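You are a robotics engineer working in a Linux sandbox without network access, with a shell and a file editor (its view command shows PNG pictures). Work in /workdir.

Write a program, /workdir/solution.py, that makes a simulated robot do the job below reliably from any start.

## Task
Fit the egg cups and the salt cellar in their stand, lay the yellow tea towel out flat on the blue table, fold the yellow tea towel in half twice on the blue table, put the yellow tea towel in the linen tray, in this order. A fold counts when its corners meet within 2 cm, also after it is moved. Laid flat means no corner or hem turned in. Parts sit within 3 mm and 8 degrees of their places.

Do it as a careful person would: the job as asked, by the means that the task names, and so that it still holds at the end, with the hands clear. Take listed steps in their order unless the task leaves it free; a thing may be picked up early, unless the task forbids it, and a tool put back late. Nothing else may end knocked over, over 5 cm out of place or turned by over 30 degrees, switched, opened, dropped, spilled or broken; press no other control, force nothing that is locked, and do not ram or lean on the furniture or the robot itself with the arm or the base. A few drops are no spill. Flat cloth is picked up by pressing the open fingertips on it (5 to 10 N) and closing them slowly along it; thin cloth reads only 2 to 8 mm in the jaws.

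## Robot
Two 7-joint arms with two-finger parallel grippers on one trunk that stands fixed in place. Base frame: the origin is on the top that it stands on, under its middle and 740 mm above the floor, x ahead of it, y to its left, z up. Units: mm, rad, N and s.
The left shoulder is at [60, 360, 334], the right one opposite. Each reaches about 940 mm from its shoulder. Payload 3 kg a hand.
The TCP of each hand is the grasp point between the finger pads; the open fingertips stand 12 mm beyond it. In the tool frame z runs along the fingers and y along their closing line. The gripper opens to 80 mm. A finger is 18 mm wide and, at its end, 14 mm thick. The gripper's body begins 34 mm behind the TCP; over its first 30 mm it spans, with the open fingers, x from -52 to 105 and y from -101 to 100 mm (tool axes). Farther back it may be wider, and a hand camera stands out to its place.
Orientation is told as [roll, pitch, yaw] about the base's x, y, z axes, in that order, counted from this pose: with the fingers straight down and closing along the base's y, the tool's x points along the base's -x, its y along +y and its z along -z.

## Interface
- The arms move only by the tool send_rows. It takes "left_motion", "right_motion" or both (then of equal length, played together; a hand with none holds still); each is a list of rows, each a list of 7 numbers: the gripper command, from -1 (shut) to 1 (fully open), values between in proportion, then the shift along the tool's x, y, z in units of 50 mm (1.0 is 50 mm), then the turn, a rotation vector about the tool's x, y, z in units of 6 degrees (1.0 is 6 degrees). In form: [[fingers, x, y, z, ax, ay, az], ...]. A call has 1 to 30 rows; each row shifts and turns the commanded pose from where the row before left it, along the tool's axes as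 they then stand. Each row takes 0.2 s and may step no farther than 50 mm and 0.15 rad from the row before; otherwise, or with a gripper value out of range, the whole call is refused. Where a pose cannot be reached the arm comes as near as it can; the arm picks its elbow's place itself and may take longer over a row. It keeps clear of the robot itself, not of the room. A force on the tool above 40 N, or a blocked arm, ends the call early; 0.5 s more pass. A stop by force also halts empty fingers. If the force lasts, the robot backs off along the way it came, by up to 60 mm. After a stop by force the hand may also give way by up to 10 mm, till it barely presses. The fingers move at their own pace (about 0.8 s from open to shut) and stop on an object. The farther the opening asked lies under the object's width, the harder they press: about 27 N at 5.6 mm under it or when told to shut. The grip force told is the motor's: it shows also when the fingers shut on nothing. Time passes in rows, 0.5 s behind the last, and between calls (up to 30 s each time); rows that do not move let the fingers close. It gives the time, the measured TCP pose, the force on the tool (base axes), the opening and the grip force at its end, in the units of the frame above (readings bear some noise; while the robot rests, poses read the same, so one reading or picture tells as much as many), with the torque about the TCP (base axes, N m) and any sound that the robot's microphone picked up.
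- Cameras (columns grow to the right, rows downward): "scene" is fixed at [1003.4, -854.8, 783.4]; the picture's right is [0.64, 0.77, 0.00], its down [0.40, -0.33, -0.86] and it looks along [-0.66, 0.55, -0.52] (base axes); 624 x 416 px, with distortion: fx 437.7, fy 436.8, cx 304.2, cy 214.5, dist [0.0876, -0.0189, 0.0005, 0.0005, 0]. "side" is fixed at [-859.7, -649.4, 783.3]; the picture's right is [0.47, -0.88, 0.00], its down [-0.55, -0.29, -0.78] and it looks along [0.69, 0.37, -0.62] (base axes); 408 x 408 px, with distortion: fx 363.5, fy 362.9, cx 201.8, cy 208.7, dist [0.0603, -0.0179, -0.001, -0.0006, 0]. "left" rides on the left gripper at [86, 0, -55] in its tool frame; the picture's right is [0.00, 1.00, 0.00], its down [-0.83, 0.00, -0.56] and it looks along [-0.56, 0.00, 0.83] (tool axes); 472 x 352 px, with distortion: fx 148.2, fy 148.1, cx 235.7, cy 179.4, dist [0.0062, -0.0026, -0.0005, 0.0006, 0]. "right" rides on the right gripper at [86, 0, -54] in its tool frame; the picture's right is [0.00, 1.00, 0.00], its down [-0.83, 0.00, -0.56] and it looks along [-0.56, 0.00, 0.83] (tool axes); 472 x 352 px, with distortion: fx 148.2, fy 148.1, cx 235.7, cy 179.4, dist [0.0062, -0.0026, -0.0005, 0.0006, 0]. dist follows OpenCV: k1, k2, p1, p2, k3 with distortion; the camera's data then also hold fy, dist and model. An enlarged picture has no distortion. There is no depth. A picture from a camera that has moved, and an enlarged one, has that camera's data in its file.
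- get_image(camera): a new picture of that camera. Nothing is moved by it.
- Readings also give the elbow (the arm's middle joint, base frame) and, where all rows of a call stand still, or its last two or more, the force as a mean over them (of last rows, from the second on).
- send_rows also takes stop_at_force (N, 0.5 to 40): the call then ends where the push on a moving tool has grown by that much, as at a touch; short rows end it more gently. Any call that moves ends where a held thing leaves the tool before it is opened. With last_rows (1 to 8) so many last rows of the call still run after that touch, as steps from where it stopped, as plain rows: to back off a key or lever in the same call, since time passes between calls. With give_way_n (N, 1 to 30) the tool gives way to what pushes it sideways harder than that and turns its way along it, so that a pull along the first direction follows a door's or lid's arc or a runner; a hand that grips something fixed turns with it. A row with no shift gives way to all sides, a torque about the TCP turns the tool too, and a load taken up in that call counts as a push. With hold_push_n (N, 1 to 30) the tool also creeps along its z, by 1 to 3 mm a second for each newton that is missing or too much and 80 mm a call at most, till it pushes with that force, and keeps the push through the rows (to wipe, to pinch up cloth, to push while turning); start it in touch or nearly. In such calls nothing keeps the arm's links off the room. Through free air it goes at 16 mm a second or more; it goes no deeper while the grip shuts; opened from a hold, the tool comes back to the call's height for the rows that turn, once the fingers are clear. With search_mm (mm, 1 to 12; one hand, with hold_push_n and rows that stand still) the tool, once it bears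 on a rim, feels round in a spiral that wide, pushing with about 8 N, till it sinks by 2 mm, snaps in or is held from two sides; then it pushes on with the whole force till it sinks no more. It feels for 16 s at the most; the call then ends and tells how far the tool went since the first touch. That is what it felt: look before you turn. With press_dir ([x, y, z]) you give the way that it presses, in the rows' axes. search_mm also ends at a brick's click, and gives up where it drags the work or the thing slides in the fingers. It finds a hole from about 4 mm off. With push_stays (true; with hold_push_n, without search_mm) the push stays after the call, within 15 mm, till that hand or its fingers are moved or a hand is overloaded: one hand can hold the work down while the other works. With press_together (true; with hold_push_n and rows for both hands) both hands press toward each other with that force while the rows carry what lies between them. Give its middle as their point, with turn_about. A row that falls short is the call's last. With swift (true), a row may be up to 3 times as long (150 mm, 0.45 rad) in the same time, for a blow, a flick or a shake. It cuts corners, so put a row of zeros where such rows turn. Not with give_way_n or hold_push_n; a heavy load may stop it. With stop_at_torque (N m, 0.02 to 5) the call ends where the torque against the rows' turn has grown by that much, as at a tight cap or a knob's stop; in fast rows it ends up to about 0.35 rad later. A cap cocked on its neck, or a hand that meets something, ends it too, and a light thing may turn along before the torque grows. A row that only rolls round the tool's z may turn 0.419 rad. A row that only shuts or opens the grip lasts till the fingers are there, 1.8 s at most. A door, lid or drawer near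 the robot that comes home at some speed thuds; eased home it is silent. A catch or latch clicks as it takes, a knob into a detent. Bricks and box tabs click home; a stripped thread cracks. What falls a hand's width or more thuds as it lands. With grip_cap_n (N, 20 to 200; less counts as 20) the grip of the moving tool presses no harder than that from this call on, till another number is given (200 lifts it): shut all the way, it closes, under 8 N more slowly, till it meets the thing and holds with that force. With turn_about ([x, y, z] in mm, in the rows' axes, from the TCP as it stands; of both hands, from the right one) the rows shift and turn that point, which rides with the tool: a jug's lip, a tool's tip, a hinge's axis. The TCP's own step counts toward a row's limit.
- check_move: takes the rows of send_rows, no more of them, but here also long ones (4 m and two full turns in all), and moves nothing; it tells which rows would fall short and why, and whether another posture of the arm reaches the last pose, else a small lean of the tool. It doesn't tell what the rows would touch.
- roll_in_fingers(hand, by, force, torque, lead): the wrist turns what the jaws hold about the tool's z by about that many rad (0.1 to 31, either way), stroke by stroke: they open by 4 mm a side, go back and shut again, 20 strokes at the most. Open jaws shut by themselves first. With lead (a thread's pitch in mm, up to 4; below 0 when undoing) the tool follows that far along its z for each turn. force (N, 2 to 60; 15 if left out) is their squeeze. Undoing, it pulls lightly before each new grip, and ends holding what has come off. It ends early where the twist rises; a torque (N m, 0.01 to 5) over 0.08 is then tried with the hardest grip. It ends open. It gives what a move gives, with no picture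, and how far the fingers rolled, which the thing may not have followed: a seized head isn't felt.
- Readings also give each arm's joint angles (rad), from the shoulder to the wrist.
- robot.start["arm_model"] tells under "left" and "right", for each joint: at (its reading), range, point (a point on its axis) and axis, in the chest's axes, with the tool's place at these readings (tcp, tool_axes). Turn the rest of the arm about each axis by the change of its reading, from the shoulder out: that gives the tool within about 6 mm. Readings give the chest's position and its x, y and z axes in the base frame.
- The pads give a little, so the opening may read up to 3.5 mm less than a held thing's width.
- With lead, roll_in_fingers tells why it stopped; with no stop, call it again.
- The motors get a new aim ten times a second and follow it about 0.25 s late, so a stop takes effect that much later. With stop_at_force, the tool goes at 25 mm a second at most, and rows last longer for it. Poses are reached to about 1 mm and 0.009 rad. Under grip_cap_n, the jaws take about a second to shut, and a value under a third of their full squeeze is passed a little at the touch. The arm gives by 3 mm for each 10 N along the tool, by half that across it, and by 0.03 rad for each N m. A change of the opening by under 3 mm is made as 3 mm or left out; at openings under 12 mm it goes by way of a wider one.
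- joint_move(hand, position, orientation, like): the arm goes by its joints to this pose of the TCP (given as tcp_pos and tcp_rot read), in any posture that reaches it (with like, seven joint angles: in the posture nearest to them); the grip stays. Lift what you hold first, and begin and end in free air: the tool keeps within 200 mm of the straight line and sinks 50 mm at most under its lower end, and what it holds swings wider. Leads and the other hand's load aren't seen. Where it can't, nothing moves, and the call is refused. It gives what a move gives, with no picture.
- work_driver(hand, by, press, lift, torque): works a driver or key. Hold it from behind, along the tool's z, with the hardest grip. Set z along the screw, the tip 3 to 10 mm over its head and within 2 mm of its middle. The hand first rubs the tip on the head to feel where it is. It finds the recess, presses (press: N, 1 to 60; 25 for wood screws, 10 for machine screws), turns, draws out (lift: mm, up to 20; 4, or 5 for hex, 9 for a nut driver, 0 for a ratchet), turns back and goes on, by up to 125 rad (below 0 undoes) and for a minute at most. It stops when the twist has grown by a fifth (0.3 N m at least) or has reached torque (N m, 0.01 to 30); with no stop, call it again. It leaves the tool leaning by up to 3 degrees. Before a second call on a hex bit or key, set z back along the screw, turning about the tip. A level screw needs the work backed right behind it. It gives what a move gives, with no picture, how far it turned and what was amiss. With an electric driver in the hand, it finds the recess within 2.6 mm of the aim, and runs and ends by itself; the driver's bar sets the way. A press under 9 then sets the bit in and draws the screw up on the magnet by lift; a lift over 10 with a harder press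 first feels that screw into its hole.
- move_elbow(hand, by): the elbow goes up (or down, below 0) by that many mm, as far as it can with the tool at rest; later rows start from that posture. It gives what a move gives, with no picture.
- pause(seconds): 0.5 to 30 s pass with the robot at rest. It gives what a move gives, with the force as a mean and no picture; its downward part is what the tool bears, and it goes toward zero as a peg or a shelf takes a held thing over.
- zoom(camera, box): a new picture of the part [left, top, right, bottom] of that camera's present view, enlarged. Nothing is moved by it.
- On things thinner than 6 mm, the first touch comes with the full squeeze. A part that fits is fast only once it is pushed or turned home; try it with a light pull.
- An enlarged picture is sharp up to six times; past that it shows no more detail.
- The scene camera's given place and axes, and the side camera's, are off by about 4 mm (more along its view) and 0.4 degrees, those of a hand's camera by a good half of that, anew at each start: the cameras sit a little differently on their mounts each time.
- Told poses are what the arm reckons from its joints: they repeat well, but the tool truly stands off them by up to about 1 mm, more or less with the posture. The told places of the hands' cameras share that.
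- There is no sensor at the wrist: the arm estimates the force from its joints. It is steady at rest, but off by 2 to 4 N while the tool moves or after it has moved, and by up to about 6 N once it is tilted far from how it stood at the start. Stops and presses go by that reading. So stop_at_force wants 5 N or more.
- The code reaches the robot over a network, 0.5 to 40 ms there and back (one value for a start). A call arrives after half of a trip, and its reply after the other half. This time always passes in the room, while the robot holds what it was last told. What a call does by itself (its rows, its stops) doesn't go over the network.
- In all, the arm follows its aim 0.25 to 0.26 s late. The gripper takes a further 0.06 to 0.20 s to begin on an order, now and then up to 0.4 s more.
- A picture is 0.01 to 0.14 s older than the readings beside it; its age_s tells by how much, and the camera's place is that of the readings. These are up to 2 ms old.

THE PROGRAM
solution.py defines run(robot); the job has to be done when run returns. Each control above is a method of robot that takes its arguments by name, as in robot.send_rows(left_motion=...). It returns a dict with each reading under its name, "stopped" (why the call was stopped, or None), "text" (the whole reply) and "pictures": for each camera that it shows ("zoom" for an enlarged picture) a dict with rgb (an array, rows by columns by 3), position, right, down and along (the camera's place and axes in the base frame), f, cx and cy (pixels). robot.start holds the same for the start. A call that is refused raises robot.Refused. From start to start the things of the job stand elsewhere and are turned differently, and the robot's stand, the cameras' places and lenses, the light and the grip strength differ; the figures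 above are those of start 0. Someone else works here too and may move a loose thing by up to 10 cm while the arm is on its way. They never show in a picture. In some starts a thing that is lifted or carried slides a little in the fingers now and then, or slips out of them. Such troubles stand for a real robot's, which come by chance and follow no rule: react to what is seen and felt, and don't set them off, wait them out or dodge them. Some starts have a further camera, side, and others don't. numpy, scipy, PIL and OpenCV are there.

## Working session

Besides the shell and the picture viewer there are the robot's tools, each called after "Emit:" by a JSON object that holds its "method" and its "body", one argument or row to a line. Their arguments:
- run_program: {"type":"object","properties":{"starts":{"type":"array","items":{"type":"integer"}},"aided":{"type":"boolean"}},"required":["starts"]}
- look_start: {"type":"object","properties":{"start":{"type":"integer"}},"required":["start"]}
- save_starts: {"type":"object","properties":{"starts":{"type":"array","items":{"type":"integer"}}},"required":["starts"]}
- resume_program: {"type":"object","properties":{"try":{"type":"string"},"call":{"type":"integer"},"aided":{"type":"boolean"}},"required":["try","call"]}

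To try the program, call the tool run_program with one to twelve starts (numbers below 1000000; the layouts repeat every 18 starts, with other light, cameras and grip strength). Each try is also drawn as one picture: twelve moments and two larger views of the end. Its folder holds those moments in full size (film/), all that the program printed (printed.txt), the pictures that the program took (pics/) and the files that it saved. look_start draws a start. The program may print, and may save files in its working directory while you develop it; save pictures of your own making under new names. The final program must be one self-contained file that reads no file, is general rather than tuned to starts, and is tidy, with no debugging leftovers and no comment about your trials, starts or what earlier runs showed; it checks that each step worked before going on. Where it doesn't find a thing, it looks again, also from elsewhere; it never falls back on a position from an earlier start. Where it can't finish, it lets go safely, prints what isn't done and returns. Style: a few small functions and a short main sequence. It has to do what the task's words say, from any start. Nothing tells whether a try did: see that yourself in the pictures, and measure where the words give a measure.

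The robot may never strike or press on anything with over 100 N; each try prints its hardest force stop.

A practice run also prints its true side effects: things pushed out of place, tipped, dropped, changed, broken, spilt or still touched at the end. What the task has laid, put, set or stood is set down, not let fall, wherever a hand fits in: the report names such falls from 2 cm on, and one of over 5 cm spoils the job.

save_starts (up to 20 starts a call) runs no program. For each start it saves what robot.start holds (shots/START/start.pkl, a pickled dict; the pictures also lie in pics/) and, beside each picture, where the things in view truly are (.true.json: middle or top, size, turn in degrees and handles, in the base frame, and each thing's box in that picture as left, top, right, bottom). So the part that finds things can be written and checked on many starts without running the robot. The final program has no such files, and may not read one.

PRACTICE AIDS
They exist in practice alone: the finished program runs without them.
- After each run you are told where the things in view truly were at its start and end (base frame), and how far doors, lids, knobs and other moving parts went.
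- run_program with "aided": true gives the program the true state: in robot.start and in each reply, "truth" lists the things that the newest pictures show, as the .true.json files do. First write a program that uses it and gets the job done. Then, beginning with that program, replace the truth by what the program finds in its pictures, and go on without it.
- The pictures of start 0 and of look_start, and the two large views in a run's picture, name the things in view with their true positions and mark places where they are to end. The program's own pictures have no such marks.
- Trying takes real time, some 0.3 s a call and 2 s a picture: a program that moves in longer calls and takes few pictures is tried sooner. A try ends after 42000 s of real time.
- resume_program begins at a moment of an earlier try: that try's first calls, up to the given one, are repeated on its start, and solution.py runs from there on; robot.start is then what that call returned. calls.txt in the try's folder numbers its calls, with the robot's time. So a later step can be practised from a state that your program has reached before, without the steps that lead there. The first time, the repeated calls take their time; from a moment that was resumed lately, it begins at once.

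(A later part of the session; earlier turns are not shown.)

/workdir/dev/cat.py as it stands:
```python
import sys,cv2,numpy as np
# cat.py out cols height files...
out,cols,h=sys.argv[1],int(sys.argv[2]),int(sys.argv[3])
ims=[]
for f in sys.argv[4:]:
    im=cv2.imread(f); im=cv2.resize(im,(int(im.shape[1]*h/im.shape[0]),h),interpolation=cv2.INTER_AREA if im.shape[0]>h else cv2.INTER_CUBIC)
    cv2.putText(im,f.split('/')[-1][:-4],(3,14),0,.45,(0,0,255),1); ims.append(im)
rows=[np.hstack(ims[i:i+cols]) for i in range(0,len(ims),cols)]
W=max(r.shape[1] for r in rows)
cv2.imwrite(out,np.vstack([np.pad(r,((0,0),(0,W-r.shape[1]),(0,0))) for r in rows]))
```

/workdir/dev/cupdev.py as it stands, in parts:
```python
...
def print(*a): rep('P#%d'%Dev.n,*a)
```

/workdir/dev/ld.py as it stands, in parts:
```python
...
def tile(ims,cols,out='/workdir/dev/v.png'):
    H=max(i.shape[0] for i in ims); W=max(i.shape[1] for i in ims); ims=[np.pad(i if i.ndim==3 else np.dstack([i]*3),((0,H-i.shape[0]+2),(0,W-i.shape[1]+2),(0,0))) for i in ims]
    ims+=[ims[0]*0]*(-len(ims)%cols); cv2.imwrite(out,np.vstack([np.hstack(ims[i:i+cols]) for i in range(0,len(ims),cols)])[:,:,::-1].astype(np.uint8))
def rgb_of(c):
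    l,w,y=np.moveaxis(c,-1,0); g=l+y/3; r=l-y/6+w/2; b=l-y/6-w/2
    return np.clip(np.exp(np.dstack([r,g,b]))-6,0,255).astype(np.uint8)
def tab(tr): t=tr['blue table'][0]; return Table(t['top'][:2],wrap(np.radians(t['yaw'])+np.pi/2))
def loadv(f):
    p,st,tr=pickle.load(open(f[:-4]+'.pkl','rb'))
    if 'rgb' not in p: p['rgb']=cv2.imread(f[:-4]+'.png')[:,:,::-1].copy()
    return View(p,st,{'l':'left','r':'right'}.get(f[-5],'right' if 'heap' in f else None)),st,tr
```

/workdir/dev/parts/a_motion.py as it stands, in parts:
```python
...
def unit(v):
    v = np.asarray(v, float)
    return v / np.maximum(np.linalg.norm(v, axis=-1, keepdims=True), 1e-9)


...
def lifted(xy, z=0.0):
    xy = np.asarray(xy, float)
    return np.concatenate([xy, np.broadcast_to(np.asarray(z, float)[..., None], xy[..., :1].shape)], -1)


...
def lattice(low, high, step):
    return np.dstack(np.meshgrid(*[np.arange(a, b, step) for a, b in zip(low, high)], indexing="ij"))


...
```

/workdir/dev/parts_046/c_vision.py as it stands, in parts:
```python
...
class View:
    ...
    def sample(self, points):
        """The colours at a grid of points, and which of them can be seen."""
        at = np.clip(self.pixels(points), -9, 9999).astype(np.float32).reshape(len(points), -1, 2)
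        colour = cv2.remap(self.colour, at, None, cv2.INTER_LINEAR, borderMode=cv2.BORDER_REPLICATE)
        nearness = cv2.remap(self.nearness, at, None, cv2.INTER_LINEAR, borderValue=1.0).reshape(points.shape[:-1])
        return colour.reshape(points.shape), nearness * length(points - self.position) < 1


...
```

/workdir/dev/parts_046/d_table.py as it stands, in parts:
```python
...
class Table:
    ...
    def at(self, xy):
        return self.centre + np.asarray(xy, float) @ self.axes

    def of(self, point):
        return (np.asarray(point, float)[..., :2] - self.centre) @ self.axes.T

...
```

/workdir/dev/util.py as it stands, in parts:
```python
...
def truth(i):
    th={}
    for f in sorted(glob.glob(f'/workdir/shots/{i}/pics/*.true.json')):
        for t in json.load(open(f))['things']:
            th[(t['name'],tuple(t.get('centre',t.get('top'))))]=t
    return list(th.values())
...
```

```bash
cd /workdir/dev && cat parts/g_main.py cupdev.py clothdev.py e30.py resume.py build.sh devlib.py; cat rp.sh lg.sh
```

```text
# ---------------------------------------------------------------- the job

ROUNDS = 8


def find_towel(rig, table, attempt):
    """The towel on the blue table, fetched there if need be, and the way in which to look for a corner of it."""
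    try:
        patch = survey(rig, table)
        if patch.area > 12000:
            return patch, heading(2.4 * attempt - 1.6)
    except Trouble:
        pass
    rest(rig, table, "left")
    fetch_towel(rig, table)
    return survey(rig, table), (1.0, 0.25)


def drop_towel(rig, table):
    """Puts down what the hands hold of the towel, in the middle of the table, and lifts them."""
    held = [h for h in HANDS if rig.holds(h)]
    for h in set(HANDS) - set(held):
        with contextlib.suppress(Trouble):
            rig.grip([h], 40.0)
            rig.rise([h], max(0.0, 160 - rig.aim[h][2]), 24.0)
            if held:
                rest(rig, table, h)
    if held:
        with contextlib.suppress(Trouble):
            lift(rig, table, held, 300)
            for x, z in ((200.0, 330), (90.0, 120)):
                pair = table.pair(np.array([x, MIDDLE]), min(hold(rig, table)[1], 300) if len(held) > 1 else 0, z)
                rig.go({h: [pair[h]] for h in held}, 36.0)
        with contextlib.suppress(Trouble):
            let_go(rig, table, held)
        rig.grip(held, 40.0)


def put_towel_away(rig, table):
    """Lays the towel out, folds it twice and puts it in the tray; if anything goes wrong, it begins again."""
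    for attempt in range(ROUNDS):
        try:
            if attempt:
                empty_tray(rig, table)
            slide_tray(rig, table, TRAY_ASIDE)
            flatten(rig, table, *find_towel(rig, table, attempt))
            check_cameras(rig, table)
            patch = fold_once(rig, table, towel_on_table(rig, table))
            load_tray(rig, table, fold_again(rig, table, patch))
            return check_tray(rig, table)
        except Trouble as trouble:
            print("Beginning again with the towel, because", trouble)
            drop_towel(rig, table)
    raise Trouble("the towel is not folded and in the tray")


def run(robot):
    rig = Rig(robot)
    table = find_table(rig)
    try:
        fill_stand(rig, table)
        see_tray(rig, table)
        home = np.r_[table.tray]
        try:
            put_towel_away(rig, table)
        finally:
            slide_tray(rig, table, (160.0, 280.0, home[2]), home)
        check_tray(rig, table)
    except Trouble as trouble:
        print("The job is not done:", trouble)
        drop_towel(rig, table)
def truth_of(kind): return np.array([t['centre'] for t in Dev.truth['banded egg cup' if kind is CUP else 'blue salt cellar']])
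def true_stand(): t=Dev.truth['egg cup stand'][0]; return np.array(t['centre'][:2]),np.radians(t['yaw'])
def perr(kind,xy): P=truth_of(kind)[:,:2]; return (nearest(P,xy)-xy)
def F1(a): return str(np.round(np.asarray(a,float),1).tolist()).replace(' ','')
def w_sp(st,rig,T,*a):
    rep('survey #%d t%d'%(Dev.n,rig.state['t']),st.whole,'stand',S(st.stand[0]-true_stand()[0]),'seated',len(st.seated),'loose',*['%s%d'%('c' if p.kind is CUP else 's',length(perr(p.kind,p.xy))) for p in st.loose])
watch('survey_parts',w_sp)
watch('look_closely',lambda r,rig,h,p,reach: log('close',F1(perr(p.kind,r)),F1(r-p.xy)))
watch('take_part',lambda r,rig,p,re: log('took',re.hand,'cost',int(re.cost),'w',rig.width(re.hand)))
watch('round_edge',lambda r,v,g,reach,z,rad,*a: log('edge',rad,F1(r-g),'true',F1(nearest(holes_of(true_stand(),CUP if rad>15 else SALT),r)-r if z==STAND_TOP else perr(CUP if rad>15 else SALT,r))))
watch('refit_stand',lambda r,rig,h,st: log('refit',F1(st.stand[0]-true_stand()[0]),F1(np.degrees(wrap(st.stand[1]-true_stand()[1],0,np.pi/2)))))
def w_seat(r,rig,st,kind,re):
    P=truth_of(kind); k=np.argmin(length(P[:,:2]-re.low[:2])); rep('seat #%d'%Dev.n,re.hand[0],'p%.1f'%length(re.low[4:]),len(st.seated),'off %.0f z%d'%(length(holes_of(true_stand(),kind)-P[k,:2]).min(),P[k,2]))
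watch('seat_part',w_seat)
watch('set_down',lambda r,rig,h,kind,low: rep('set_down #%d'%Dev.n,h[0],S(Dev.table.of(low))))
watch('ease_stand',lambda r,rig,T,st: log("eased",T.eased))
watch('move_part'); watch('choose_reaches',lambda r,*a: log('options',[(t.hand[0],round(length(t.low[4:]),1),int(t.cost),int(p.cost),d) for t,p,d in r[:8]]))
watch('travel',lambda r,*a: r or log('NO WAY'))
def print(*a): rep('P#%d'%Dev.n,*a)
def true_tray(T):
    t=Dev.truth['linen tray inside'][0]; return np.r_[T.of(t['top']),wrap(np.radians(t['yaw'])-T.angle+np.pi/2,T.tray[1] if T.tray else 0,np.pi)]
def sizes(p): c=p.corners; return S([length(c[i]-c[i-1]) for i in range(4)])
def w_survey(p,rig,T,hands=HANDS,*a,**k):
    c=tc()
    if len(hands)==2: tell('sv','A%.2f'%(p.area/TOWEL.prod()),sizes(p),'mis%d'%p.misfit(TOWEL) if p.area>.8*TOWEL.prod() else '','tip%d'%length(p.tips-p.corners).max(),'err',S([length(c[:,:2]-x).min() for x in p.corners]))
watch('survey',w_survey)
watch('pinch',lambda r,rig,T,spots,*a,**k: rep('pinch',Dev.tag,*['%s%s/%d'%(h[0],rig.width(h),rig.state[h+'_grip_force']) for h in spots]))
watch('stretch',lambda r,*a: rep('span',int(r)))
watch('pinch_tip',lambda r,rig,T,h,p,tip,*a: log('tip',S(tip),'err',int(length(tc()[:,:2]-tip).min())))
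watch('see_tray',lambda r,rig,T: log('tray',S(np.r_[T.tray]*[1,1,57.3]),'err',F1((np.r_[T.tray]-true_tray(T))*[1,1,57.3])))
watch('slide_tray',lambda r,rig,T,*a: rep('tray #%d'%Dev.n,S(true_tray(T)*[1,1,57.3])))
watch('check_cameras',lambda r,rig,T: rep('cam',*[F1(rig.camera_error[h]) for h in HANDS]))
def w_pm(rig,T,p):
    c=tc()[:,:2]; m=[(c[i]+c[i-1])/2 for i in range(4)]; rep('mid err',F1(nearest(np.array(m),p.near)-p.near),F1(nearest(np.array(m),p.far)-p.far)); return _pm(rig,T,p)
_pm=pinch_middle; pinch_middle=w_pm
def close_ups(rig,T,tag):
    old=Dev.tag; Dev.tag=tag; c=tc()
    m=c.mean(0)[:2]; h=min(HANDS,key=lambda h: length(T.of(rig.aim[h])-m))
    if rig.aim[h][2]>200: look(rig,h,square(T.at(m),50,8))
    Dev.tag=old
_fo=fold_once
def fold_once(rig,T,p):
    try: return _fo(rig,T,p)
    finally: rep('FOLD1',gaps()); log(S(tc()))
_fa=fold_again
def fold_again(rig,T,p):
    try: return _fa(rig,T,p)
    finally: rep('FOLD2',gaps(),S(tc()-tc().mean(0))); close_ups(rig,T,'corner')
def w_lh(rig,T,drop,end):
    if drop<200: snap(rig,'ruck',(260,28),0,220)
    return _lh(rig,T,drop,end)
_lh=lay_hanging; lay_hanging=w_lh
watch('load_tray',lambda r,rig,T,p: (snap(rig,'loaded',T.tray[0],0,220),tell('LOADED',gaps())))
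for n in 'fetch_towel hold_corners hold_long_edge lay_out pinch_corners pinch_middle pinch_fold lay_hanging grip_edge fold_once fold_again drop_towel'.split(): watch(n)
watch('flatten',lambda r,rig,*a: snap(rig,'flat'))
_ft=find_table
def find_table(rig): Dev.table=_ft(rig); return Dev.table
ROUNDS=3
watch('towel_in_tray',lambda r,rig,T: rep('intray',len(r),int((inside(r,*T.tray,TRAY_HALF)<4).sum()) if len(r) else 0))
watch('empty_tray'); watch('check_tray',lambda r,rig,T: (close_ups(rig,T,'corner'),rep('CHECK',gaps())))
_run=run
@guarded
def run(robot):
    _run(robot); rig=Rig(robot); snap(rig,'end',Dev.table.tray[0],0,220); tell('END',gaps(),'t',int(Dev.time))
_dc=Rig.call
def dc(self,name,**k):
    r=_dc(self,name,**k); Dev.time=r.get('t',getattr(Dev,'time',0)); return r
Rig.call=dc
def variant():
    try:
        f='/workdir/dev/var.txt'; v=open(f).read().split('\n'); open(f,'w').write('\n'.join(v[1:])); rep('VAR',v[0]); return eval('dict(%s)'%v[0])
    except Exception as e: rep('novar',repr(e)); return {}
def resumed(robot):
    rig=Rig(robot); L=START%18
    T=Dev.table=Table((210,-100),0) if L in(2,4,6,8,11,13,16,17) else Table((290,134),-np.pi/4) if L in(0,5,7,15) else Table((290,205),-np.pi/4)
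    P=robot.start.setdefault('pictures',{})
    for c in('scene','left','right'):
        if c not in P: P[c]=rig.call('get_image',camera=c)['pictures'][c]
    r=true_tray(T); T.tray=(r[:2],r[2]); T.stand=true_stand(); rig.opening={h:0. if rig.state[h+'_grip_force']>5 else rig.width(h) for h in HANDS}
    return rig,T
#!/bin/bash
cd /workdir/dev; cat parts/*.py devlib.py "$@" > ../solution.py; python3 -m py_compile ../solution.py; date

# ======================= development only
import os, time, builtins, traceback, pickle
np.set_printoptions(precision=1, suppress=True, linewidth=200, formatter={'float': lambda v: '%.1f' % v, 'int': lambda v: '%d' % v})
def log(*a):
    with open('log.txt', 'a') as f: builtins.print(*a, file=f)
def rep(*a):
    log('REP',*a)
    with open('rep.txt','a') as f: builtins.print(*a,file=f)
def S(a): return str(np.round(np.asarray(a,float)).astype(int).tolist()).replace(' ','')
try: START = int(os.getcwd().split('start')[-1])
except Exception: START = 0
VAR = START // 18
class Dev:
    truth = {}; n = 0; t0 = time.time(); k = 0; tag = ''; table = None; cams = {}
def note_truth(r):
    for name in {t['name'] for t in r.get('truth') or []}:
        Dev.truth[name] = [t for t in r['truth'] if t['name'] == name]
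_call = Rig.call
def dev_call(self, name, **k):
    t = time.time(); r = _call(self, name, **k); note_truth(r); Dev.n += 1
    if name == 'check_move':
        if 'short' in r['text']: log('#%d' % Dev.n, 'check', r['text'][:260].replace('\n', ' | '))
    elif name in ('zoom','get_image'):
        p=next(iter(r['pictures'].values())) if name=='get_image' else r['pictures']['zoom']; Dev.k+=1; f='s%02d_%s_%s'%(Dev.k,Dev.tag,k['camera'][0])
        cv2.imwrite(f+'.png',np.ascontiguousarray(p['rgb'][:,:,::-1])); log('#%d'%Dev.n,f)
        pickle.dump(({a:b for a,b in p.items() if a!='rgb'},{a:b for a,b in self.state.items() if a not in('pictures','truth')},dict(Dev.truth)),open(f+'.pkl','wb'))
    elif 'left_tcp_pos' in r:
        hs = [h for h in HANDS if h + '_motion' in k or k.get('hand') == h] or list(HANDS); T=Dev.table
        def P(h):
            m=self.measured(h); return np.r_[T.of(m),m[2],np.degrees(m[3]-T.angle),np.degrees(m[4:]@T.axes.T)] if T else np.r_[m[:3],np.degrees(m[3:])]
        log('#%d' % Dev.n, name[:9], 't', r['t'], *['%s %s F%s w%s/%s q%s e%s' % (h[0], P(h), S(r[h + '_wrist_force']), r[h + '_width'], r[h + '_grip_force'], str([round(v, 2) for v in r[h + '_joint angles']]).replace(' ', ''), S(r[h + '_elbow'])) for h in hs],
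            (r['stopped'] or '')[:90], *[(a, r[a]) for a in r if name!='move_elbow' and any(w in a for w in('reach','short','sound','heard'))])
        if r['stopped'] and 'its limit' in r['stopped']: rep('!%s #%d'%(r['stopped'].split(' at ')[1][:5],Dev.n),Dev.tag)
    return r
Rig.call = dev_call
def snap(rig, tag, xy=(190,100), z=0, r=380, cam='scene'):
    old=Dev.tag; Dev.tag=tag
    if cam not in Dev.cams: Dev.cams[cam] = rig.robot.start['pictures'].get(cam) or rig.call('get_image', camera=cam)['pictures'][cam]
    p = Dev.cams[cam]; d = np.r_[Dev.table.at(xy),z] - p['position']; z = d @ p['along']; u = p['f'] * (d @ p['right']) / z + p['cx']; v = p['f'] * (d @ p['down']) / z + p['cy']; w = p['f'] * r / z
    H, W = p['rgb'].shape[:2]; w=min(w,W/2); u=np.clip(u,w,W-w); v=np.clip(v,w*H/W,H-w*H/W)
    rig.call('zoom', camera=cam, box=[float(u - w), float(v - w * H / W), float(u + w), float(v + w * H / W)]); Dev.tag=old
def guarded(f):
    def run(robot):
        note_truth(robot.start)
        try: f(robot)
        except Exception as e:
            log(traceback.format_exc()); rep('EXC #%d'%Dev.n, repr(e)[:150], [x.name for x in traceback.extract_tb(e.__traceback__)][2:])
        log('REAL', int(time.time() - Dev.t0))
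    return run
def true_table():
    t=Dev.truth['blue table'][0]; Dev.table=Table(t['top'][:2],wrap(np.radians(t['yaw'])+np.pi/2)); return Dev.table
def tw(): return Dev.truth['yellow tea towel'][0]
def tc(): c=np.array(tw()['own_corners']); return np.c_[Dev.table.of(c),c[:,2]]
def tell(tag,*more):
    if 'yellow tea towel' not in Dev.truth: return rep(tag,*more)
    c=tc(); rep(tag,'#%d'%Dev.n,tw()['lies_open'],'top',int(tw()['top_z']),S([length(c[i]-c[i-1]) for i in range(4)]),*more); log('corners',S(c))
def gaps(): c=tc(); return S([length(c[i]-c[j]) for i,j in((0,3),(1,2),(0,1),(2,3),(0,2),(1,3))])
def watch(name,after=None):
    f=globals()[name]
    def g(*a,**k):
        old=Dev.tag; Dev.tag=name if name not in('survey','towel_on_table','pinch','stretch') else old; log('>>',name)
        try: r=f(*a,**k)
        finally: Dev.tag=old
        if after: after(r,*a,**k)
        return r
    globals()[name]=g
#!/bin/bash
# rp.sh run exclude-regex : compact reports
for s in $(ls -d /workdir/runs/$1_start* | sort -V); do echo "== ${s##*start}: $(grep -vE "${2:-^ZZZ}" $s/rep.txt | sed -E "s/Looking again, because //; s/Beginning again with the towel, because //; s/pinch pinch_/p_/; s/pinch fetch_towel/p_fetch/; s/'g', //g; s/ True stand/ /" | cut -c1-${3:-150} | tr '\n' ';')"; done
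#!/bin/bash
# lg.sh rundir from-line-regex : short log
grep -v '^  ' /workdir/runs/$1/log.txt | sed -E 's/ q\[[^]]*\] e\[[^]]*\]//g; s/send_rows/rows/; s/\.0([] ,])/\1/g; s/ -0([] ,])/ 0\1/g' | awk "/$2/{f=1} f" | cut -c1-${3:-250}
```

```bash
cd /workdir/dev && ./rp.sh 051 '^seat|^set_down|^survey|^tray|^intray' 70 | cut -c1-2200
```

```text
== 144: P#200 the tray cannot be brought to its place;P#251 the tray cannot be brought to its place;p_fetch r2.9/27;sv #302 0.29 top 60 [427,91,362,113] A0.26 [91,409,142,402]  tip18 err;p_tip l2.6/21;p_tip r2.4/30;span 514;sv #341 0.46 top 39 [407,247,448,102] A0.48 [468,101,485,244]  tip32 e;p_tip l0.5/0;p_tip l2.9/4;p_tip r2.4/22;P#391 the towel slipped out of the fingers;P#422 The job is not done: the towel is not folded and in the tray;END #427 0.23 top 72 [60,164,268,128] [60,268,164,128,147,224] t 644;
== 145: P#73 no arm can get at an egg cup;!56 N  #200 fetch_towel;p_fetch r2.9/31;sv #221 0.32 top 84 [326,33,386,91] A0.32 [121,391,132,390]  tip12 err;p_tip l1.4/34;!40 N  #249 pinch_tip;p_tip r3.1/36;span 585;p_tip l2.5/25;span 379;P#277 the hands do not hold the long edge of the towel;sv #293 0.37 top 53 [324,113,291,256] A0.38 [357,254,326,152]  tip41 e;p_tip l3.2/32;p_tip r3.1/33;span 585;p_tip l0.4/0;p_tip l0.0/28;p_tip l2.3/25;span 455;sv #394 0.93 top 26 [484,321,503,351] A0.97 [474,350,507,337] mis18 ti;p_corners l0.0/28 r0.9/0;sv #409 0.91 top 26 [485,303,495,350] A0.95 [474,348,501,322] mis19 ti;p_corners l0.0/28 r2.5/36;p_corners l0.0/28;p_corners l0.0/27;P#453 the corners of the towel cannot be picked up;sv #473 0.32 top 50 [228,151,282,337] A0.33 [265,312,130,260]  tip35 e;p_tip l4.0/36;p_tip r4.3/9;P#503 the towel slipped out of the fingers;P#524 The job is not done: the towel is not folded and in the tray;END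 #529 0.19 top 66 [97,93,120,184] [97,120,93,184,102,159] t 870;
== 146: P#145 the salt cellar is no longer where it was;P#195 the tray cannot be brought to its place;P#246 the tray cannot be brought to its place;P#297 the tray cannot be brought to its place;P#346 The job is not done: the tray cannot be brought to its place;END #351 0.25 top 76 [232,112,210,273] [232,210,112,273,286,138] t 487;
== 147: P#17 the stand is no longer where it was;P#126 the part is not in the fingers;P#140 the part is not in the fingers;P#153 the part is not in the fingers;P#167 the part is not in the fingers;P#181 the part is not in the fingers;P#202 the part is not in the fingers;P#212 The job is not done: not all the parts sit in their stand;END #217 0.22 top 67 [245,106,120,150] [245,120,106,150,195,140] t 404;
== 148: p_fetch r4.6/39;sv #179 0.31 top 73 [283,49,384,104] A0.31 [156,391,159,335]  tip33 er;p_tip l2.7/40;p_tip r3.0/34;span 585;!59 N  #226 pinch_tip;p_tip l0.0/31;!51 N  #239 pinch_tip;!50 N  #240 pinch_tip;p_tip l0.0/27;!47 N  #253 pinch_tip;p_tip l0.8/0;!57 N  #266 pinch_tip;p_tip l0.0/0;P#271 a corner of the towel cannot be picked up;sv #292 0.28 top 57 [126,65,267,288] A0.25 [105,301,223,306]  tip34 er;p_tip l10.3/37;p_tip r2.7/39;span 585;p_tip l1.5/37;span 449;sv #363 0.89 top 27 [485,278,508,312] A0.91 [479,347,501,289] mis37 ti;p_corners l2.7/30 r0.0/31;p_corners r0.0/31;p_corners r2.3/39;span 490;sv #422 0.91 top 20 [491,316,494,307] A0.95 [509,331,509,325] mis13 ti;P#426 stopped in row 2 (right hand): the arm was blocked (arm near the;sv #441 0.91 top 20 [491,316,494,307] A0.95 [509,332,509,326] mis13 ti;sv #444 0.91 top 20 [491,316,494,307] A0.95 [509,332,510,324] mis14 ti;p_corners l2.7/39 r2.7/40;span 489;sv #473 0.88 top 24 [485,300,485,272] A0.93 [510,324,502,320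] mis15 ti;!55 N  #482 pinch_corners;!71 N  #483 pinch_corners;!63 N  #484 pinch_corners;p_corners l1.9/40 r2.3/40;span 484;!52 N  #498 lay_out;sv #507 0.91 top 18 [497,349,510,291] A0.94 [503,325,509,340] mis14 ti;p_corners l2.3/40 r2.7/27;span 489;sv #535 0.98 top 18 [496,342,500,316] A0.98 [512,345,506,329] mis11 ti;!57 N  #543 pinch_corners;p_corners l2.7/40 r2.3/40;span 488;!50 N  #559 lay_out;sv #566 0.98 top 21 [492,344,509,325] A1.01 [504,348,508,349] mis3 tip;p_corners l2.7/28 r2.7/30;span 487;sv #596 0.98 top 16 [500,333,503,328] A0.99 [512,350,505,331] mis11 ti;!71 N  #603 pinch_corners;!57 N  #604 pinch_corners;p_corners l2.3/40 r2.3/40;span 496;sv #625 0.98 top 16 [490,346,513,330] A1.01 [507,350,511,347] mis4 tip;P#625 the towel does not lie flat;P#641 The job is not done: the towel is not folded and in the tray;END #646 0.68 top 39 [386,347,298,326] [386,298,347,326,464,492] t 927;
== 149: P#47 the part is not in the fingers;P#68 an egg cup is no longer where it was;P#89 an egg cup is no longer where it was;P#110 an egg cup is no longer where it was;P#132 an egg cup is no longer where it was;P#154 an egg cup is no longer where it was;P#175 an egg cup is no longer where it was;P#192 The job is not done: not all the parts sit in their stand;END #197 0.27 top 67 [301,125,106,215] [301,106,125,215,200,187] t 598;
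== 150: !40 N  #174 fetch_towel;p_fetch r3.4/17;sv #189 0.32 top 38 [396,124,396,150] A0.29 [97,422,148,420]  tip27 er;p_tip l2.5/29;p_tip r2.7/40;span 579;!53 N  #235 pinch_tip;p_tip l0.0/0;!52 N  #249 pinch_tip;p_tip l2.1/40;span 462;!62 N  #263 lay_out;sv #272 0.62 top 23 [501,299,386,353] A0.63 [507,347,565,77]  tip34 er;P#272 the towel does not lie flat;sv #287 0.62 top 23 [501,299,386,353] A0.63 [507,347,567,72]  tip30 er;p_tip l2.4/40;!45 N  #313 pinch_tip;p_tip r2.7/28;span 585;p_tip l2.7/28;p_tip r0.0/31;p_tip r2.2/34;span 446;!54 N  #387 lay_out;sv #394 0.49 top 41 [326,229,497,301] A0.49 [495,25,567,270]  tip29 er;P#394 the towel does not lie flat;sv #409 0.49 top 41 [326,229,497,301] A0.49 [487,26,567,269]  tip29 er;p_tip l2.7/29;p_tip r2.5/31;span 455;sv #452 0.52 top 36 [490,188,387,46] A0.54 [464,222,465,156]  tip30 er;!56 N  #459 pinch_tip;p_tip l2.5/31;p_tip r2.7/26;span 585;p_tip l4.6/25;p_tip r2.1/31;span 425;P#529 the hands do not hold the long edge of the towel;P#548 The job is not done: the towel is not folded and in the tray;END #553 0.33 top 49 [265,77,329,146] [265,329,77,146,360,263] t 837;
== 151: P#66 the part is not in the fingers;P#218 The job is not done: not all the parts sit in their stand;END #223 0.25 top 77 [257,116,139,220] [257,139,116,220,228,159] t 516;
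== 152: P#133 the part is not in the fingers;P#144 the part is not in the fingers;P#155 the part is not in the fingers;P#166 the part is not in the fingers;P#175 the part is not in the fingers;P#184 the part is not in the fingers;P#193 the part is not in the fingers;P#195 The job is not done: not all the parts sit in their stand;END #200 0.23 top 73 [181,57,184,167] [181,184,57,167,219,127] t 274;
== 153: P#63 an egg cup is no longer where it was;p_fetch r3.6/18;sv #218 0.29 top 59 [346,123,382,112] A0.29 [126,403,126,403]  tip22 e;p_tip l2.9/21;p_tip r2.9/3;span 495;sv #258 0.54 top 43 [453,250,374,127] A0.57 [411,190,484,271]  tip41 e;p_tip l2.3/27;p_tip r2.9/21;span 437;sv #299 0.48 top 37 [375,241,282,224] A0.50 [497,184,490,84]  tip38 er;p_tip l2.1/26;p_tip r4.2/18;span 515;sv #339 0.45 top 57 [405,170,441,213] A0.47 [378,264,504,141]  tip41 e;p_tip l2.7/18;p_tip r4.0/27;span 490;sv #380 0.45 top 48 [414,65,473,196] A0.48 [470,242,493,96]  tip37 err;P#380 two corners of the towel cannot be got;sv #393 0.45 top 48 [414,65,473,196] A0.48 [469,241,492,97]  tip37 err;p_tip l3.6/18;p_tip r2.7/27;span 585;p_tip l0.0/20;p_tip l0.0/21;p_tip l2.3/20;span 473;sv #492 0.95 top 20 [449,325,493,310] A1.01 [510,328,518,352] mis12 ti;p_corners l1.9/25 r2.9/22;span 487;sv #519 0.98 top 24 [480,328,468,337] A1.04 [517,351,514,353] mis9 tip;p_corners l3.1/11 r7.8/23;span 492;sv #547 0.98 top 19 [468,343,503,332] A1.04 [513,345,523,357] mis9 tip;p_corners l1.9/25 r2.5/27;span 496;sv #576 0.96 top 18 [480,323,494,341] A1.03 [518,352,516,339] mis10 ti;p_corners l2.9/26 r2.1/11;span 478;sv #605 0.97 top 16 [458,342,504,314] A1.04 [515,342,527,360] mis12 ti;p_corners l2.3/27 r2.5/27;span 496;sv #633 0.98 top 21 [475,333,484,307] A1.03 [521,348,512,351] mis7 tip;p_corners l2.9/27 r1.9/26;span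 482;sv #664 0.98 top 16 [466,340,502,311] A1.03 [514,345,520,358] mis9 tip;P#664 the towel does not lie flat;sv #677 0.98 top 16 [466,340,502,311] A1.04 [514,345,521,359] mis9 tip;sv #680 0.98 top 16 [466,340,502,311] A1.04 [514,345,520,359] mis9 tip;p_corners l2.5/26 r0.0/21;p_corners r0.0/21;p_corners r0.0/21;p_corners r0.0/21;P#737 the corners of the towel cannot be picked up;P#759 The job is not done: the towel is not folded and in the tray;END #764 0.29 top 47 [224,333,287,148] [224,287,333,148,132,142] t 120;
== 154: P#75 the fingers met something on their way to an egg cup;!48 N  #187 fetch_towel;p_fetch r3.4/29;sv #209 0.33 top 74 [331,77,400,136] A0.32 [92,346,194,409]  tip57 err;p_tip l2.4/28;p_tip r2.5/29;span 578;p_tip l0.0/32;p_tip l2.4/30;span 453;sv #296 0.94 top 23 [488,313,507,351] A0.97 [471,352,505,341] mis17 ti;p_corners l2.2/28 r1.3/40;span 495;sv #324 0.96 top 20 [513,346,503,325] A1.01 [502,339,508,353] mis8 tip;p_corners l2.5/31 r2.5/27;span 495;sv #355 0.98 top 17 [507,344,512,344] A1.03 [507,352,515,350] mis5 tip;cam [0.9,-2.8] [-0.5,-2.8];mid err [1.5,-0.6] [-6.1,2.3];!50 N  #372 pinch_middle;p_middle l0.0/31 r2.4/41;!74 N  #382 pinch_middle;!50 N  #383 pinch_middle;p_middle l2.4/40;sv #397 0.48 top 12 [6,351,12,352] A0.44 [358,216,359,216]  tip6 err [;FOLD1 [6,12,351,352,356,347];pinch fold_again l1.6/41;sv #433 0.33 top 26 [251,109,286,65] A0.30 [295,171,355,166]  tip44 er;FOLD2 [251,286,109,65,206,334] [[34,62,-69],[6,166,-63],[-1,-88,69],[-;P#434 the second fold is not true;sv #449 0.33 top 26 [251,109,286,65] A0.30 [300,169,355,167]  tip45 er;p_tip l2.5/32;p_tip r2.2/33;span 528;sv #493 0.37 top 51 [283,179,247,135] A0.39 [368,246,393,156]  tip51 e;p_tip l2.2/40;p_tip r2.5/30;span 584;p_tip l4.2/41;p_tip r0.0/30;p_tip r2.2/41;span 396;P#579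 the hands do not hold the long edge of the towel;sv #595 0.33 top 66 [384,84,330,82] A0.34 [370,107,380,186]  tip23 err;p_tip l3.1/15;p_tip r2.9/36;P#630 the towel slipped out of the fingers;P#651 The job is not done: the towel is not folded and in the tray;END #656 0.23 top 47 [183,233,219,104] [183,219,233,104,280,196] t 107;
== 155: P#12 the part is not in the fingers;P#88 an egg cup is no longer where it was;P#107 the part is not in the fingers;P#126 the part is not in the fingers;P#145 the part is not in the fingers;P#164 the part is not in the fingers;P#183 the part is not in the fingers;P#195 The job is not done: not all the parts sit in their stand;END #200 0.25 top 73 [275,110,140,193] [275,140,110,193,225,172] t 466;
```

```bash
cd /workdir/dev && cat ld.py tv.py cv.py mon.sh; grep -E '^corners|^REP sv|>> (pinch_corners|lay_out)' ../runs/051_start153/log.txt | tail -32 | cut -c1-110 | grep corners | grep -v '>>'
```

```text
import glob,pickle,json,sys
for _f in sorted(glob.glob('/workdir/dev/parts/*.py')): exec(compile(open(_f).read(),_f,'exec'))
np.set_printoptions(precision=2,suppress=True,linewidth=200)
def tile(ims,cols,out='/workdir/dev/v.png'):
    H=max(i.shape[0] for i in ims); W=max(i.shape[1] for i in ims); ims=[np.pad(i if i.ndim==3 else np.dstack([i]*3),((0,H-i.shape[0]+2),(0,W-i.shape[1]+2),(0,0))) for i in ims]
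    ims+=[ims[0]*0]*(-len(ims)%cols); cv2.imwrite(out,np.vstack([np.hstack(ims[i:i+cols]) for i in range(0,len(ims),cols)])[:,:,::-1].astype(np.uint8))
def rgb_of(c):
    l,w,y=np.moveaxis(c,-1,0); g=l+y/3; r=l-y/6+w/2; b=l-y/6-w/2
    return np.clip(np.exp(np.dstack([r,g,b]))-6,0,255).astype(np.uint8)
def tab(tr): t=tr['blue table'][0]; return Table(t['top'][:2],wrap(np.radians(t['yaw'])+np.pi/2))
def loadv(f):
    p,st,tr=pickle.load(open(f[:-4]+'.pkl','rb'))
    if 'rgb' not in p: p['rgb']=cv2.imread(f[:-4]+'.png')[:,:,::-1].copy()
    return View(p,st,{'l':'left','r':'right'}.get(f[-5],'right' if 'heap' in f else None)),st,tr
# tv.py run:start:from-to ... -> rectified top views of the surveys
exec(open('/workdir/dev/ld.py').read()); import re,util
ims=[]; step=float(sys.argv[2])
for a in sys.argv[3:]:
    r,s,rg=a.split(':'); R='/workdir/runs/%s_start%s/'%(r,s); ranges=[[int(x) for x in (q+'-'+q).split('-')[:2]] for q in rg.split(',')]; L=[(int(m[1]),m[2]) for m in re.finditer(r'^#(\d+) (s\d+_\S*_[lr])$',open(R+'log.txt').read(),re.M)]
    T=tab({t['name']:[t] for t in util.truth(int(s)%18)}); groups=[]
    for n,f in L:
        if groups and groups[-1][-1][0]==n-1: groups[-1].append((n,f))
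        else: groups.append([(n,f)])
    for G in groups:
        if not any(lo<=n<=hi for lo,hi in ranges for n,_ in G) or 'tray' in G[0][1] and 'load' not in G[0][1]: continue
        g=lattice((-60,-230),(400,430),step); tot=0; W=1e-12
        for n,f in G:
            V,st,tr=loadv(R+f+'.png'); P=lifted(T.at(g)); c,seen=V.sample(P); w=(seen*unit(V.position-P)[...,2]**30)[...,None]; tot=tot+w*rgb_of(c); W=W+w
        im=(tot/W).astype(np.uint8).copy(); C=np.array(tr['yellow tea towel'][0]['own_corners'])
        for j,p in enumerate(T.of(C)):
            q=tuple(((p-[-60,-230])/step)[::-1].astype(int).tolist()); cv2.circle(im,q,1,(255,0,0),-1); cv2.putText(im,'%d'%j,(q[0]+3,q[1]),0,.35,(255,0,0),1)
        m=re.search(r'^#%d s.*?^tip \[(-?\d+),(-?\d+)\]'%G[-1][0],open(R+'log.txt').read(),re.M|re.S)
        if m and m[0].count('_l\n')+m[0].count('_r\n')==1: cv2.circle(im,tuple(((np.array([int(m[1]),int(m[2])])-[-60,-230])/step)[::-1].astype(int).tolist()),5,(0,0,255),1)
        cv2.putText(im,'%s #%d'%(s,G[-1][0]),(2,12),0,.45,(255,255,255),1); ims.append(im)
tile(ims,int(sys.argv[1])); print(len(ims))
from ld import *
# cv.py cols run:start:regex ... : close views of the true corners in hand pictures
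import re,util
ims=[]
for a in sys.argv[2:]:
    r,s,lo,hi=a.split(':')
    for f in sorted(glob.glob(f'/workdir/runs/{r}_start{s}/s*_[lr].png'),key=lambda f:int(re.findall(r'/s(\d+)_',f)[-1])):
        n=int(re.findall(r'/s(\d+)_',f)[-1])
        if not int(lo)<=n<=int(hi): continue
        v,st,tr=loadv(f)
        if 'yellow tea towel' not in tr: continue
        T=tab({t['name']:[t] for t in util.truth(int(s)%18)}); C=np.array(tr['yellow tea towel'][0]['own_corners']); c=T.of(C)
        if tr['yellow tea towel'][0]['lies_open']<.85: continue
        for k in np.argsort(c[:,0]):
            if (c[k,1]>c[:,1].mean())!=(f[-5]=='l'): continue
            g=lattice(c[k]+unit(c.mean(0)-c[k])*35-60,c[k]+unit(c.mean(0)-c[k])*35+60,.85); col,seen=v.sample(lifted(T.at(g),3.)); im=np.ascontiguousarray(rgb_of(col)); cv2.circle(im,tuple(((c[k]-g[0,0])/.85)[::-1].astype(int).tolist()),2,(255,0,0),-1)
            cv2.putText(im,f'{s}:{n} z{C[k,2]:.0f}',(2,12),0,.4,(0,0,0)); ims.append(im)
print(len(ims)); tile(ims,int(sys.argv[1]))
#!/bin/bash
# mon.sh cols height files... : montage, or a blank picture
rm -f /workdir/dev/v.png; c=$1; h=$2; shift 2; F=$(ls "$@" 2>/dev/null); [ -n "$F" ] && python3 /workdir/dev/cat.py /workdir/dev/v.png $c $h $F
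corners [[-5,-130,20],[317,-91,18],[286,401,5],[-14,319,9]]
corners [[16,-182,12],[338,-124,19],[348,344,8],[14,297,1]]
corners [[10,-136,17],[352,-100,16],[310,401,8],[-14,331,1]]
corners [[21,-175,16],[342,-142,17],[351,352,4],[14,306,1]]
corners [[-15,-133,12],[326,-112,16],[313,392,7],[6,325,1]]
corners [[31,-182,10],[361,-138,21],[344,345,11],[42,293,2]]
corners [[-18,-133,16],[322,-121,16],[311,380,10],[3,333,12]]
corners [[-18,-133,16],[322,-121,16],[311,380,10],[3,333,12]]
corners [[-18,-133,16],[322,-121,16],[311,380,10],[3,333,12]]
corners [[65,-4,16],[392,64,7],[110,119,13],[258,110,22]]
```

```bash
cd /workdir/dev && grep -E '^#[0-9]+ s[0-9]+_' ../runs/051_start153/log.txt | awk '{gsub("#","",$1); if ($1>485 && $1<670) printf "%s:%s ", $1,$2}'; echo; python3 - <<'E'
from ld import *
import re,util
R='/workdir/runs/051_start153/'
L=[(int(m[1]),m[2]) for m in re.finditer(r'^#(\d+) (s\d+_\S*_[lr])$',open(R+'log.txt').read(),re.M)]
L=[x for x in L if 485<x[0]<670]
T=tab({t['name']:[t] for t in util.truth(153%18)})
rows={k:[] for k in range(4)}
for n,f in L:
    v,st,tr=loadv(R+f+'.png'); C=np.array(tr['yellow tea towel'][0]['own_corners']); c=T.of(C)
    for k in range(4):
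        if (c[k,1]>c[:,1].mean())!=(f[-1]=='l'): continue
        m=c[k]+unit(c.mean(0)-c[k])*12
        g=lattice(m-62,m+62,.8); col,seen=v.sample(lifted(T.at(g),3.)); im=np.ascontiguousarray(rgb_of(col)); cv2.circle(im,tuple(((c[k]-g[0,0])/.8)[::-1].astype(int).tolist()),2,(255,0,0),-1)
        cv2.putText(im,f'{n} k{k} z{C[k,2]:.0f}',(2,12),0,.4,(0,0,0)); rows[k].append(im)
print([len(r) for r in rows.values()]); tile(sum([r[:7] for r in rows.values()],[]),7)
print(tr['yellow tea towel'])
E
```

```text
50:s11_refit_stand_l 51:s12_seat_part_l 53:s13_seat_part_l 58:s14_refit_stand_l 59:s15_look_closely_l 63:s16_look_closely_l 66:s17_survey_parts_r 491:s67_flatten_l 492:s68_flatten_r 518:s69_flatten_l 519:s70_flatten_r 546:s71_flatten_l 547:s72_flatten_r 575:s73_flatten_l 576:s74_flatten_r 604:s75_flatten_l 605:s76_flatten_r 632:s77_flatten_l 633:s78_flatten_r 663:s79_flatten_l 664:s80_flatten_r 
[7, 7, 7, 7]
[{'name': 'yellow tea towel', 'centre': [486.0, 188.0, 2.0], 'corners': [[440.0, -104.0, 16.0], [786.0, 259.0, 10.0], [512.0, 465.0, 1.0], [191.0, 128.0, 16.0]], 'top_z': 16.0, 'own_corners': [[191.0, 128.0, 16.0], [440.0, -104.0, 16.0], [786.0, 259.0, 10.0], [535.0, 443.0, 12.0]], 'lies_open': 0.98}]
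```

View /workdir/dev/v.png

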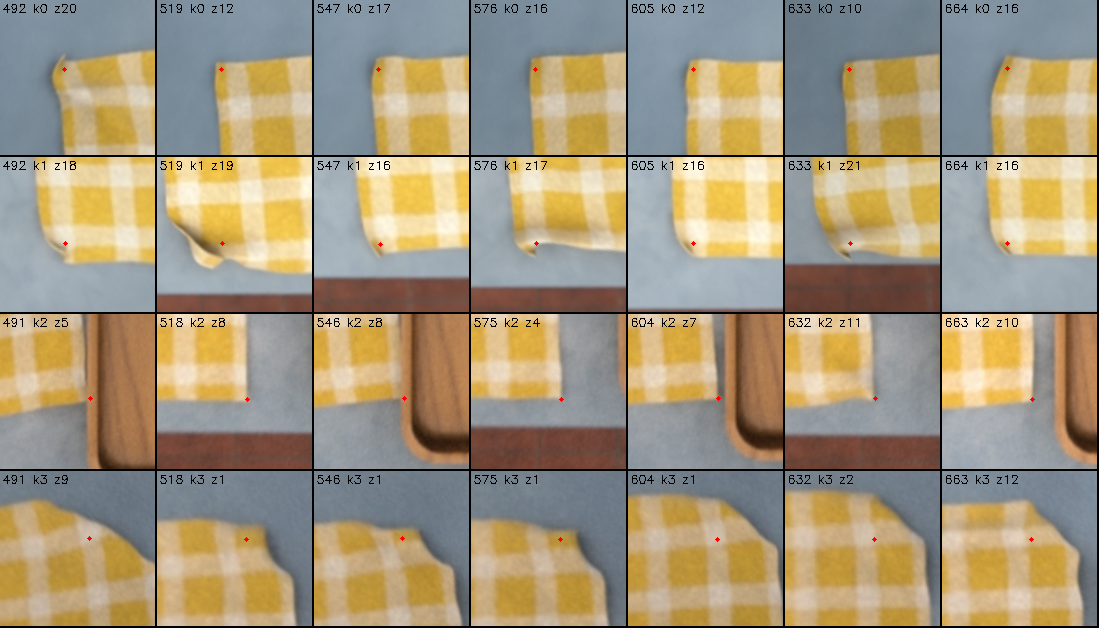

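```bash
cd /workdir/dev && python3 tv.py 5 2.6 051:150:222-228,270-273,325-331,360-366,392-395,495-520 051:145:255-268 051:154:525-570
```

```text
11
```

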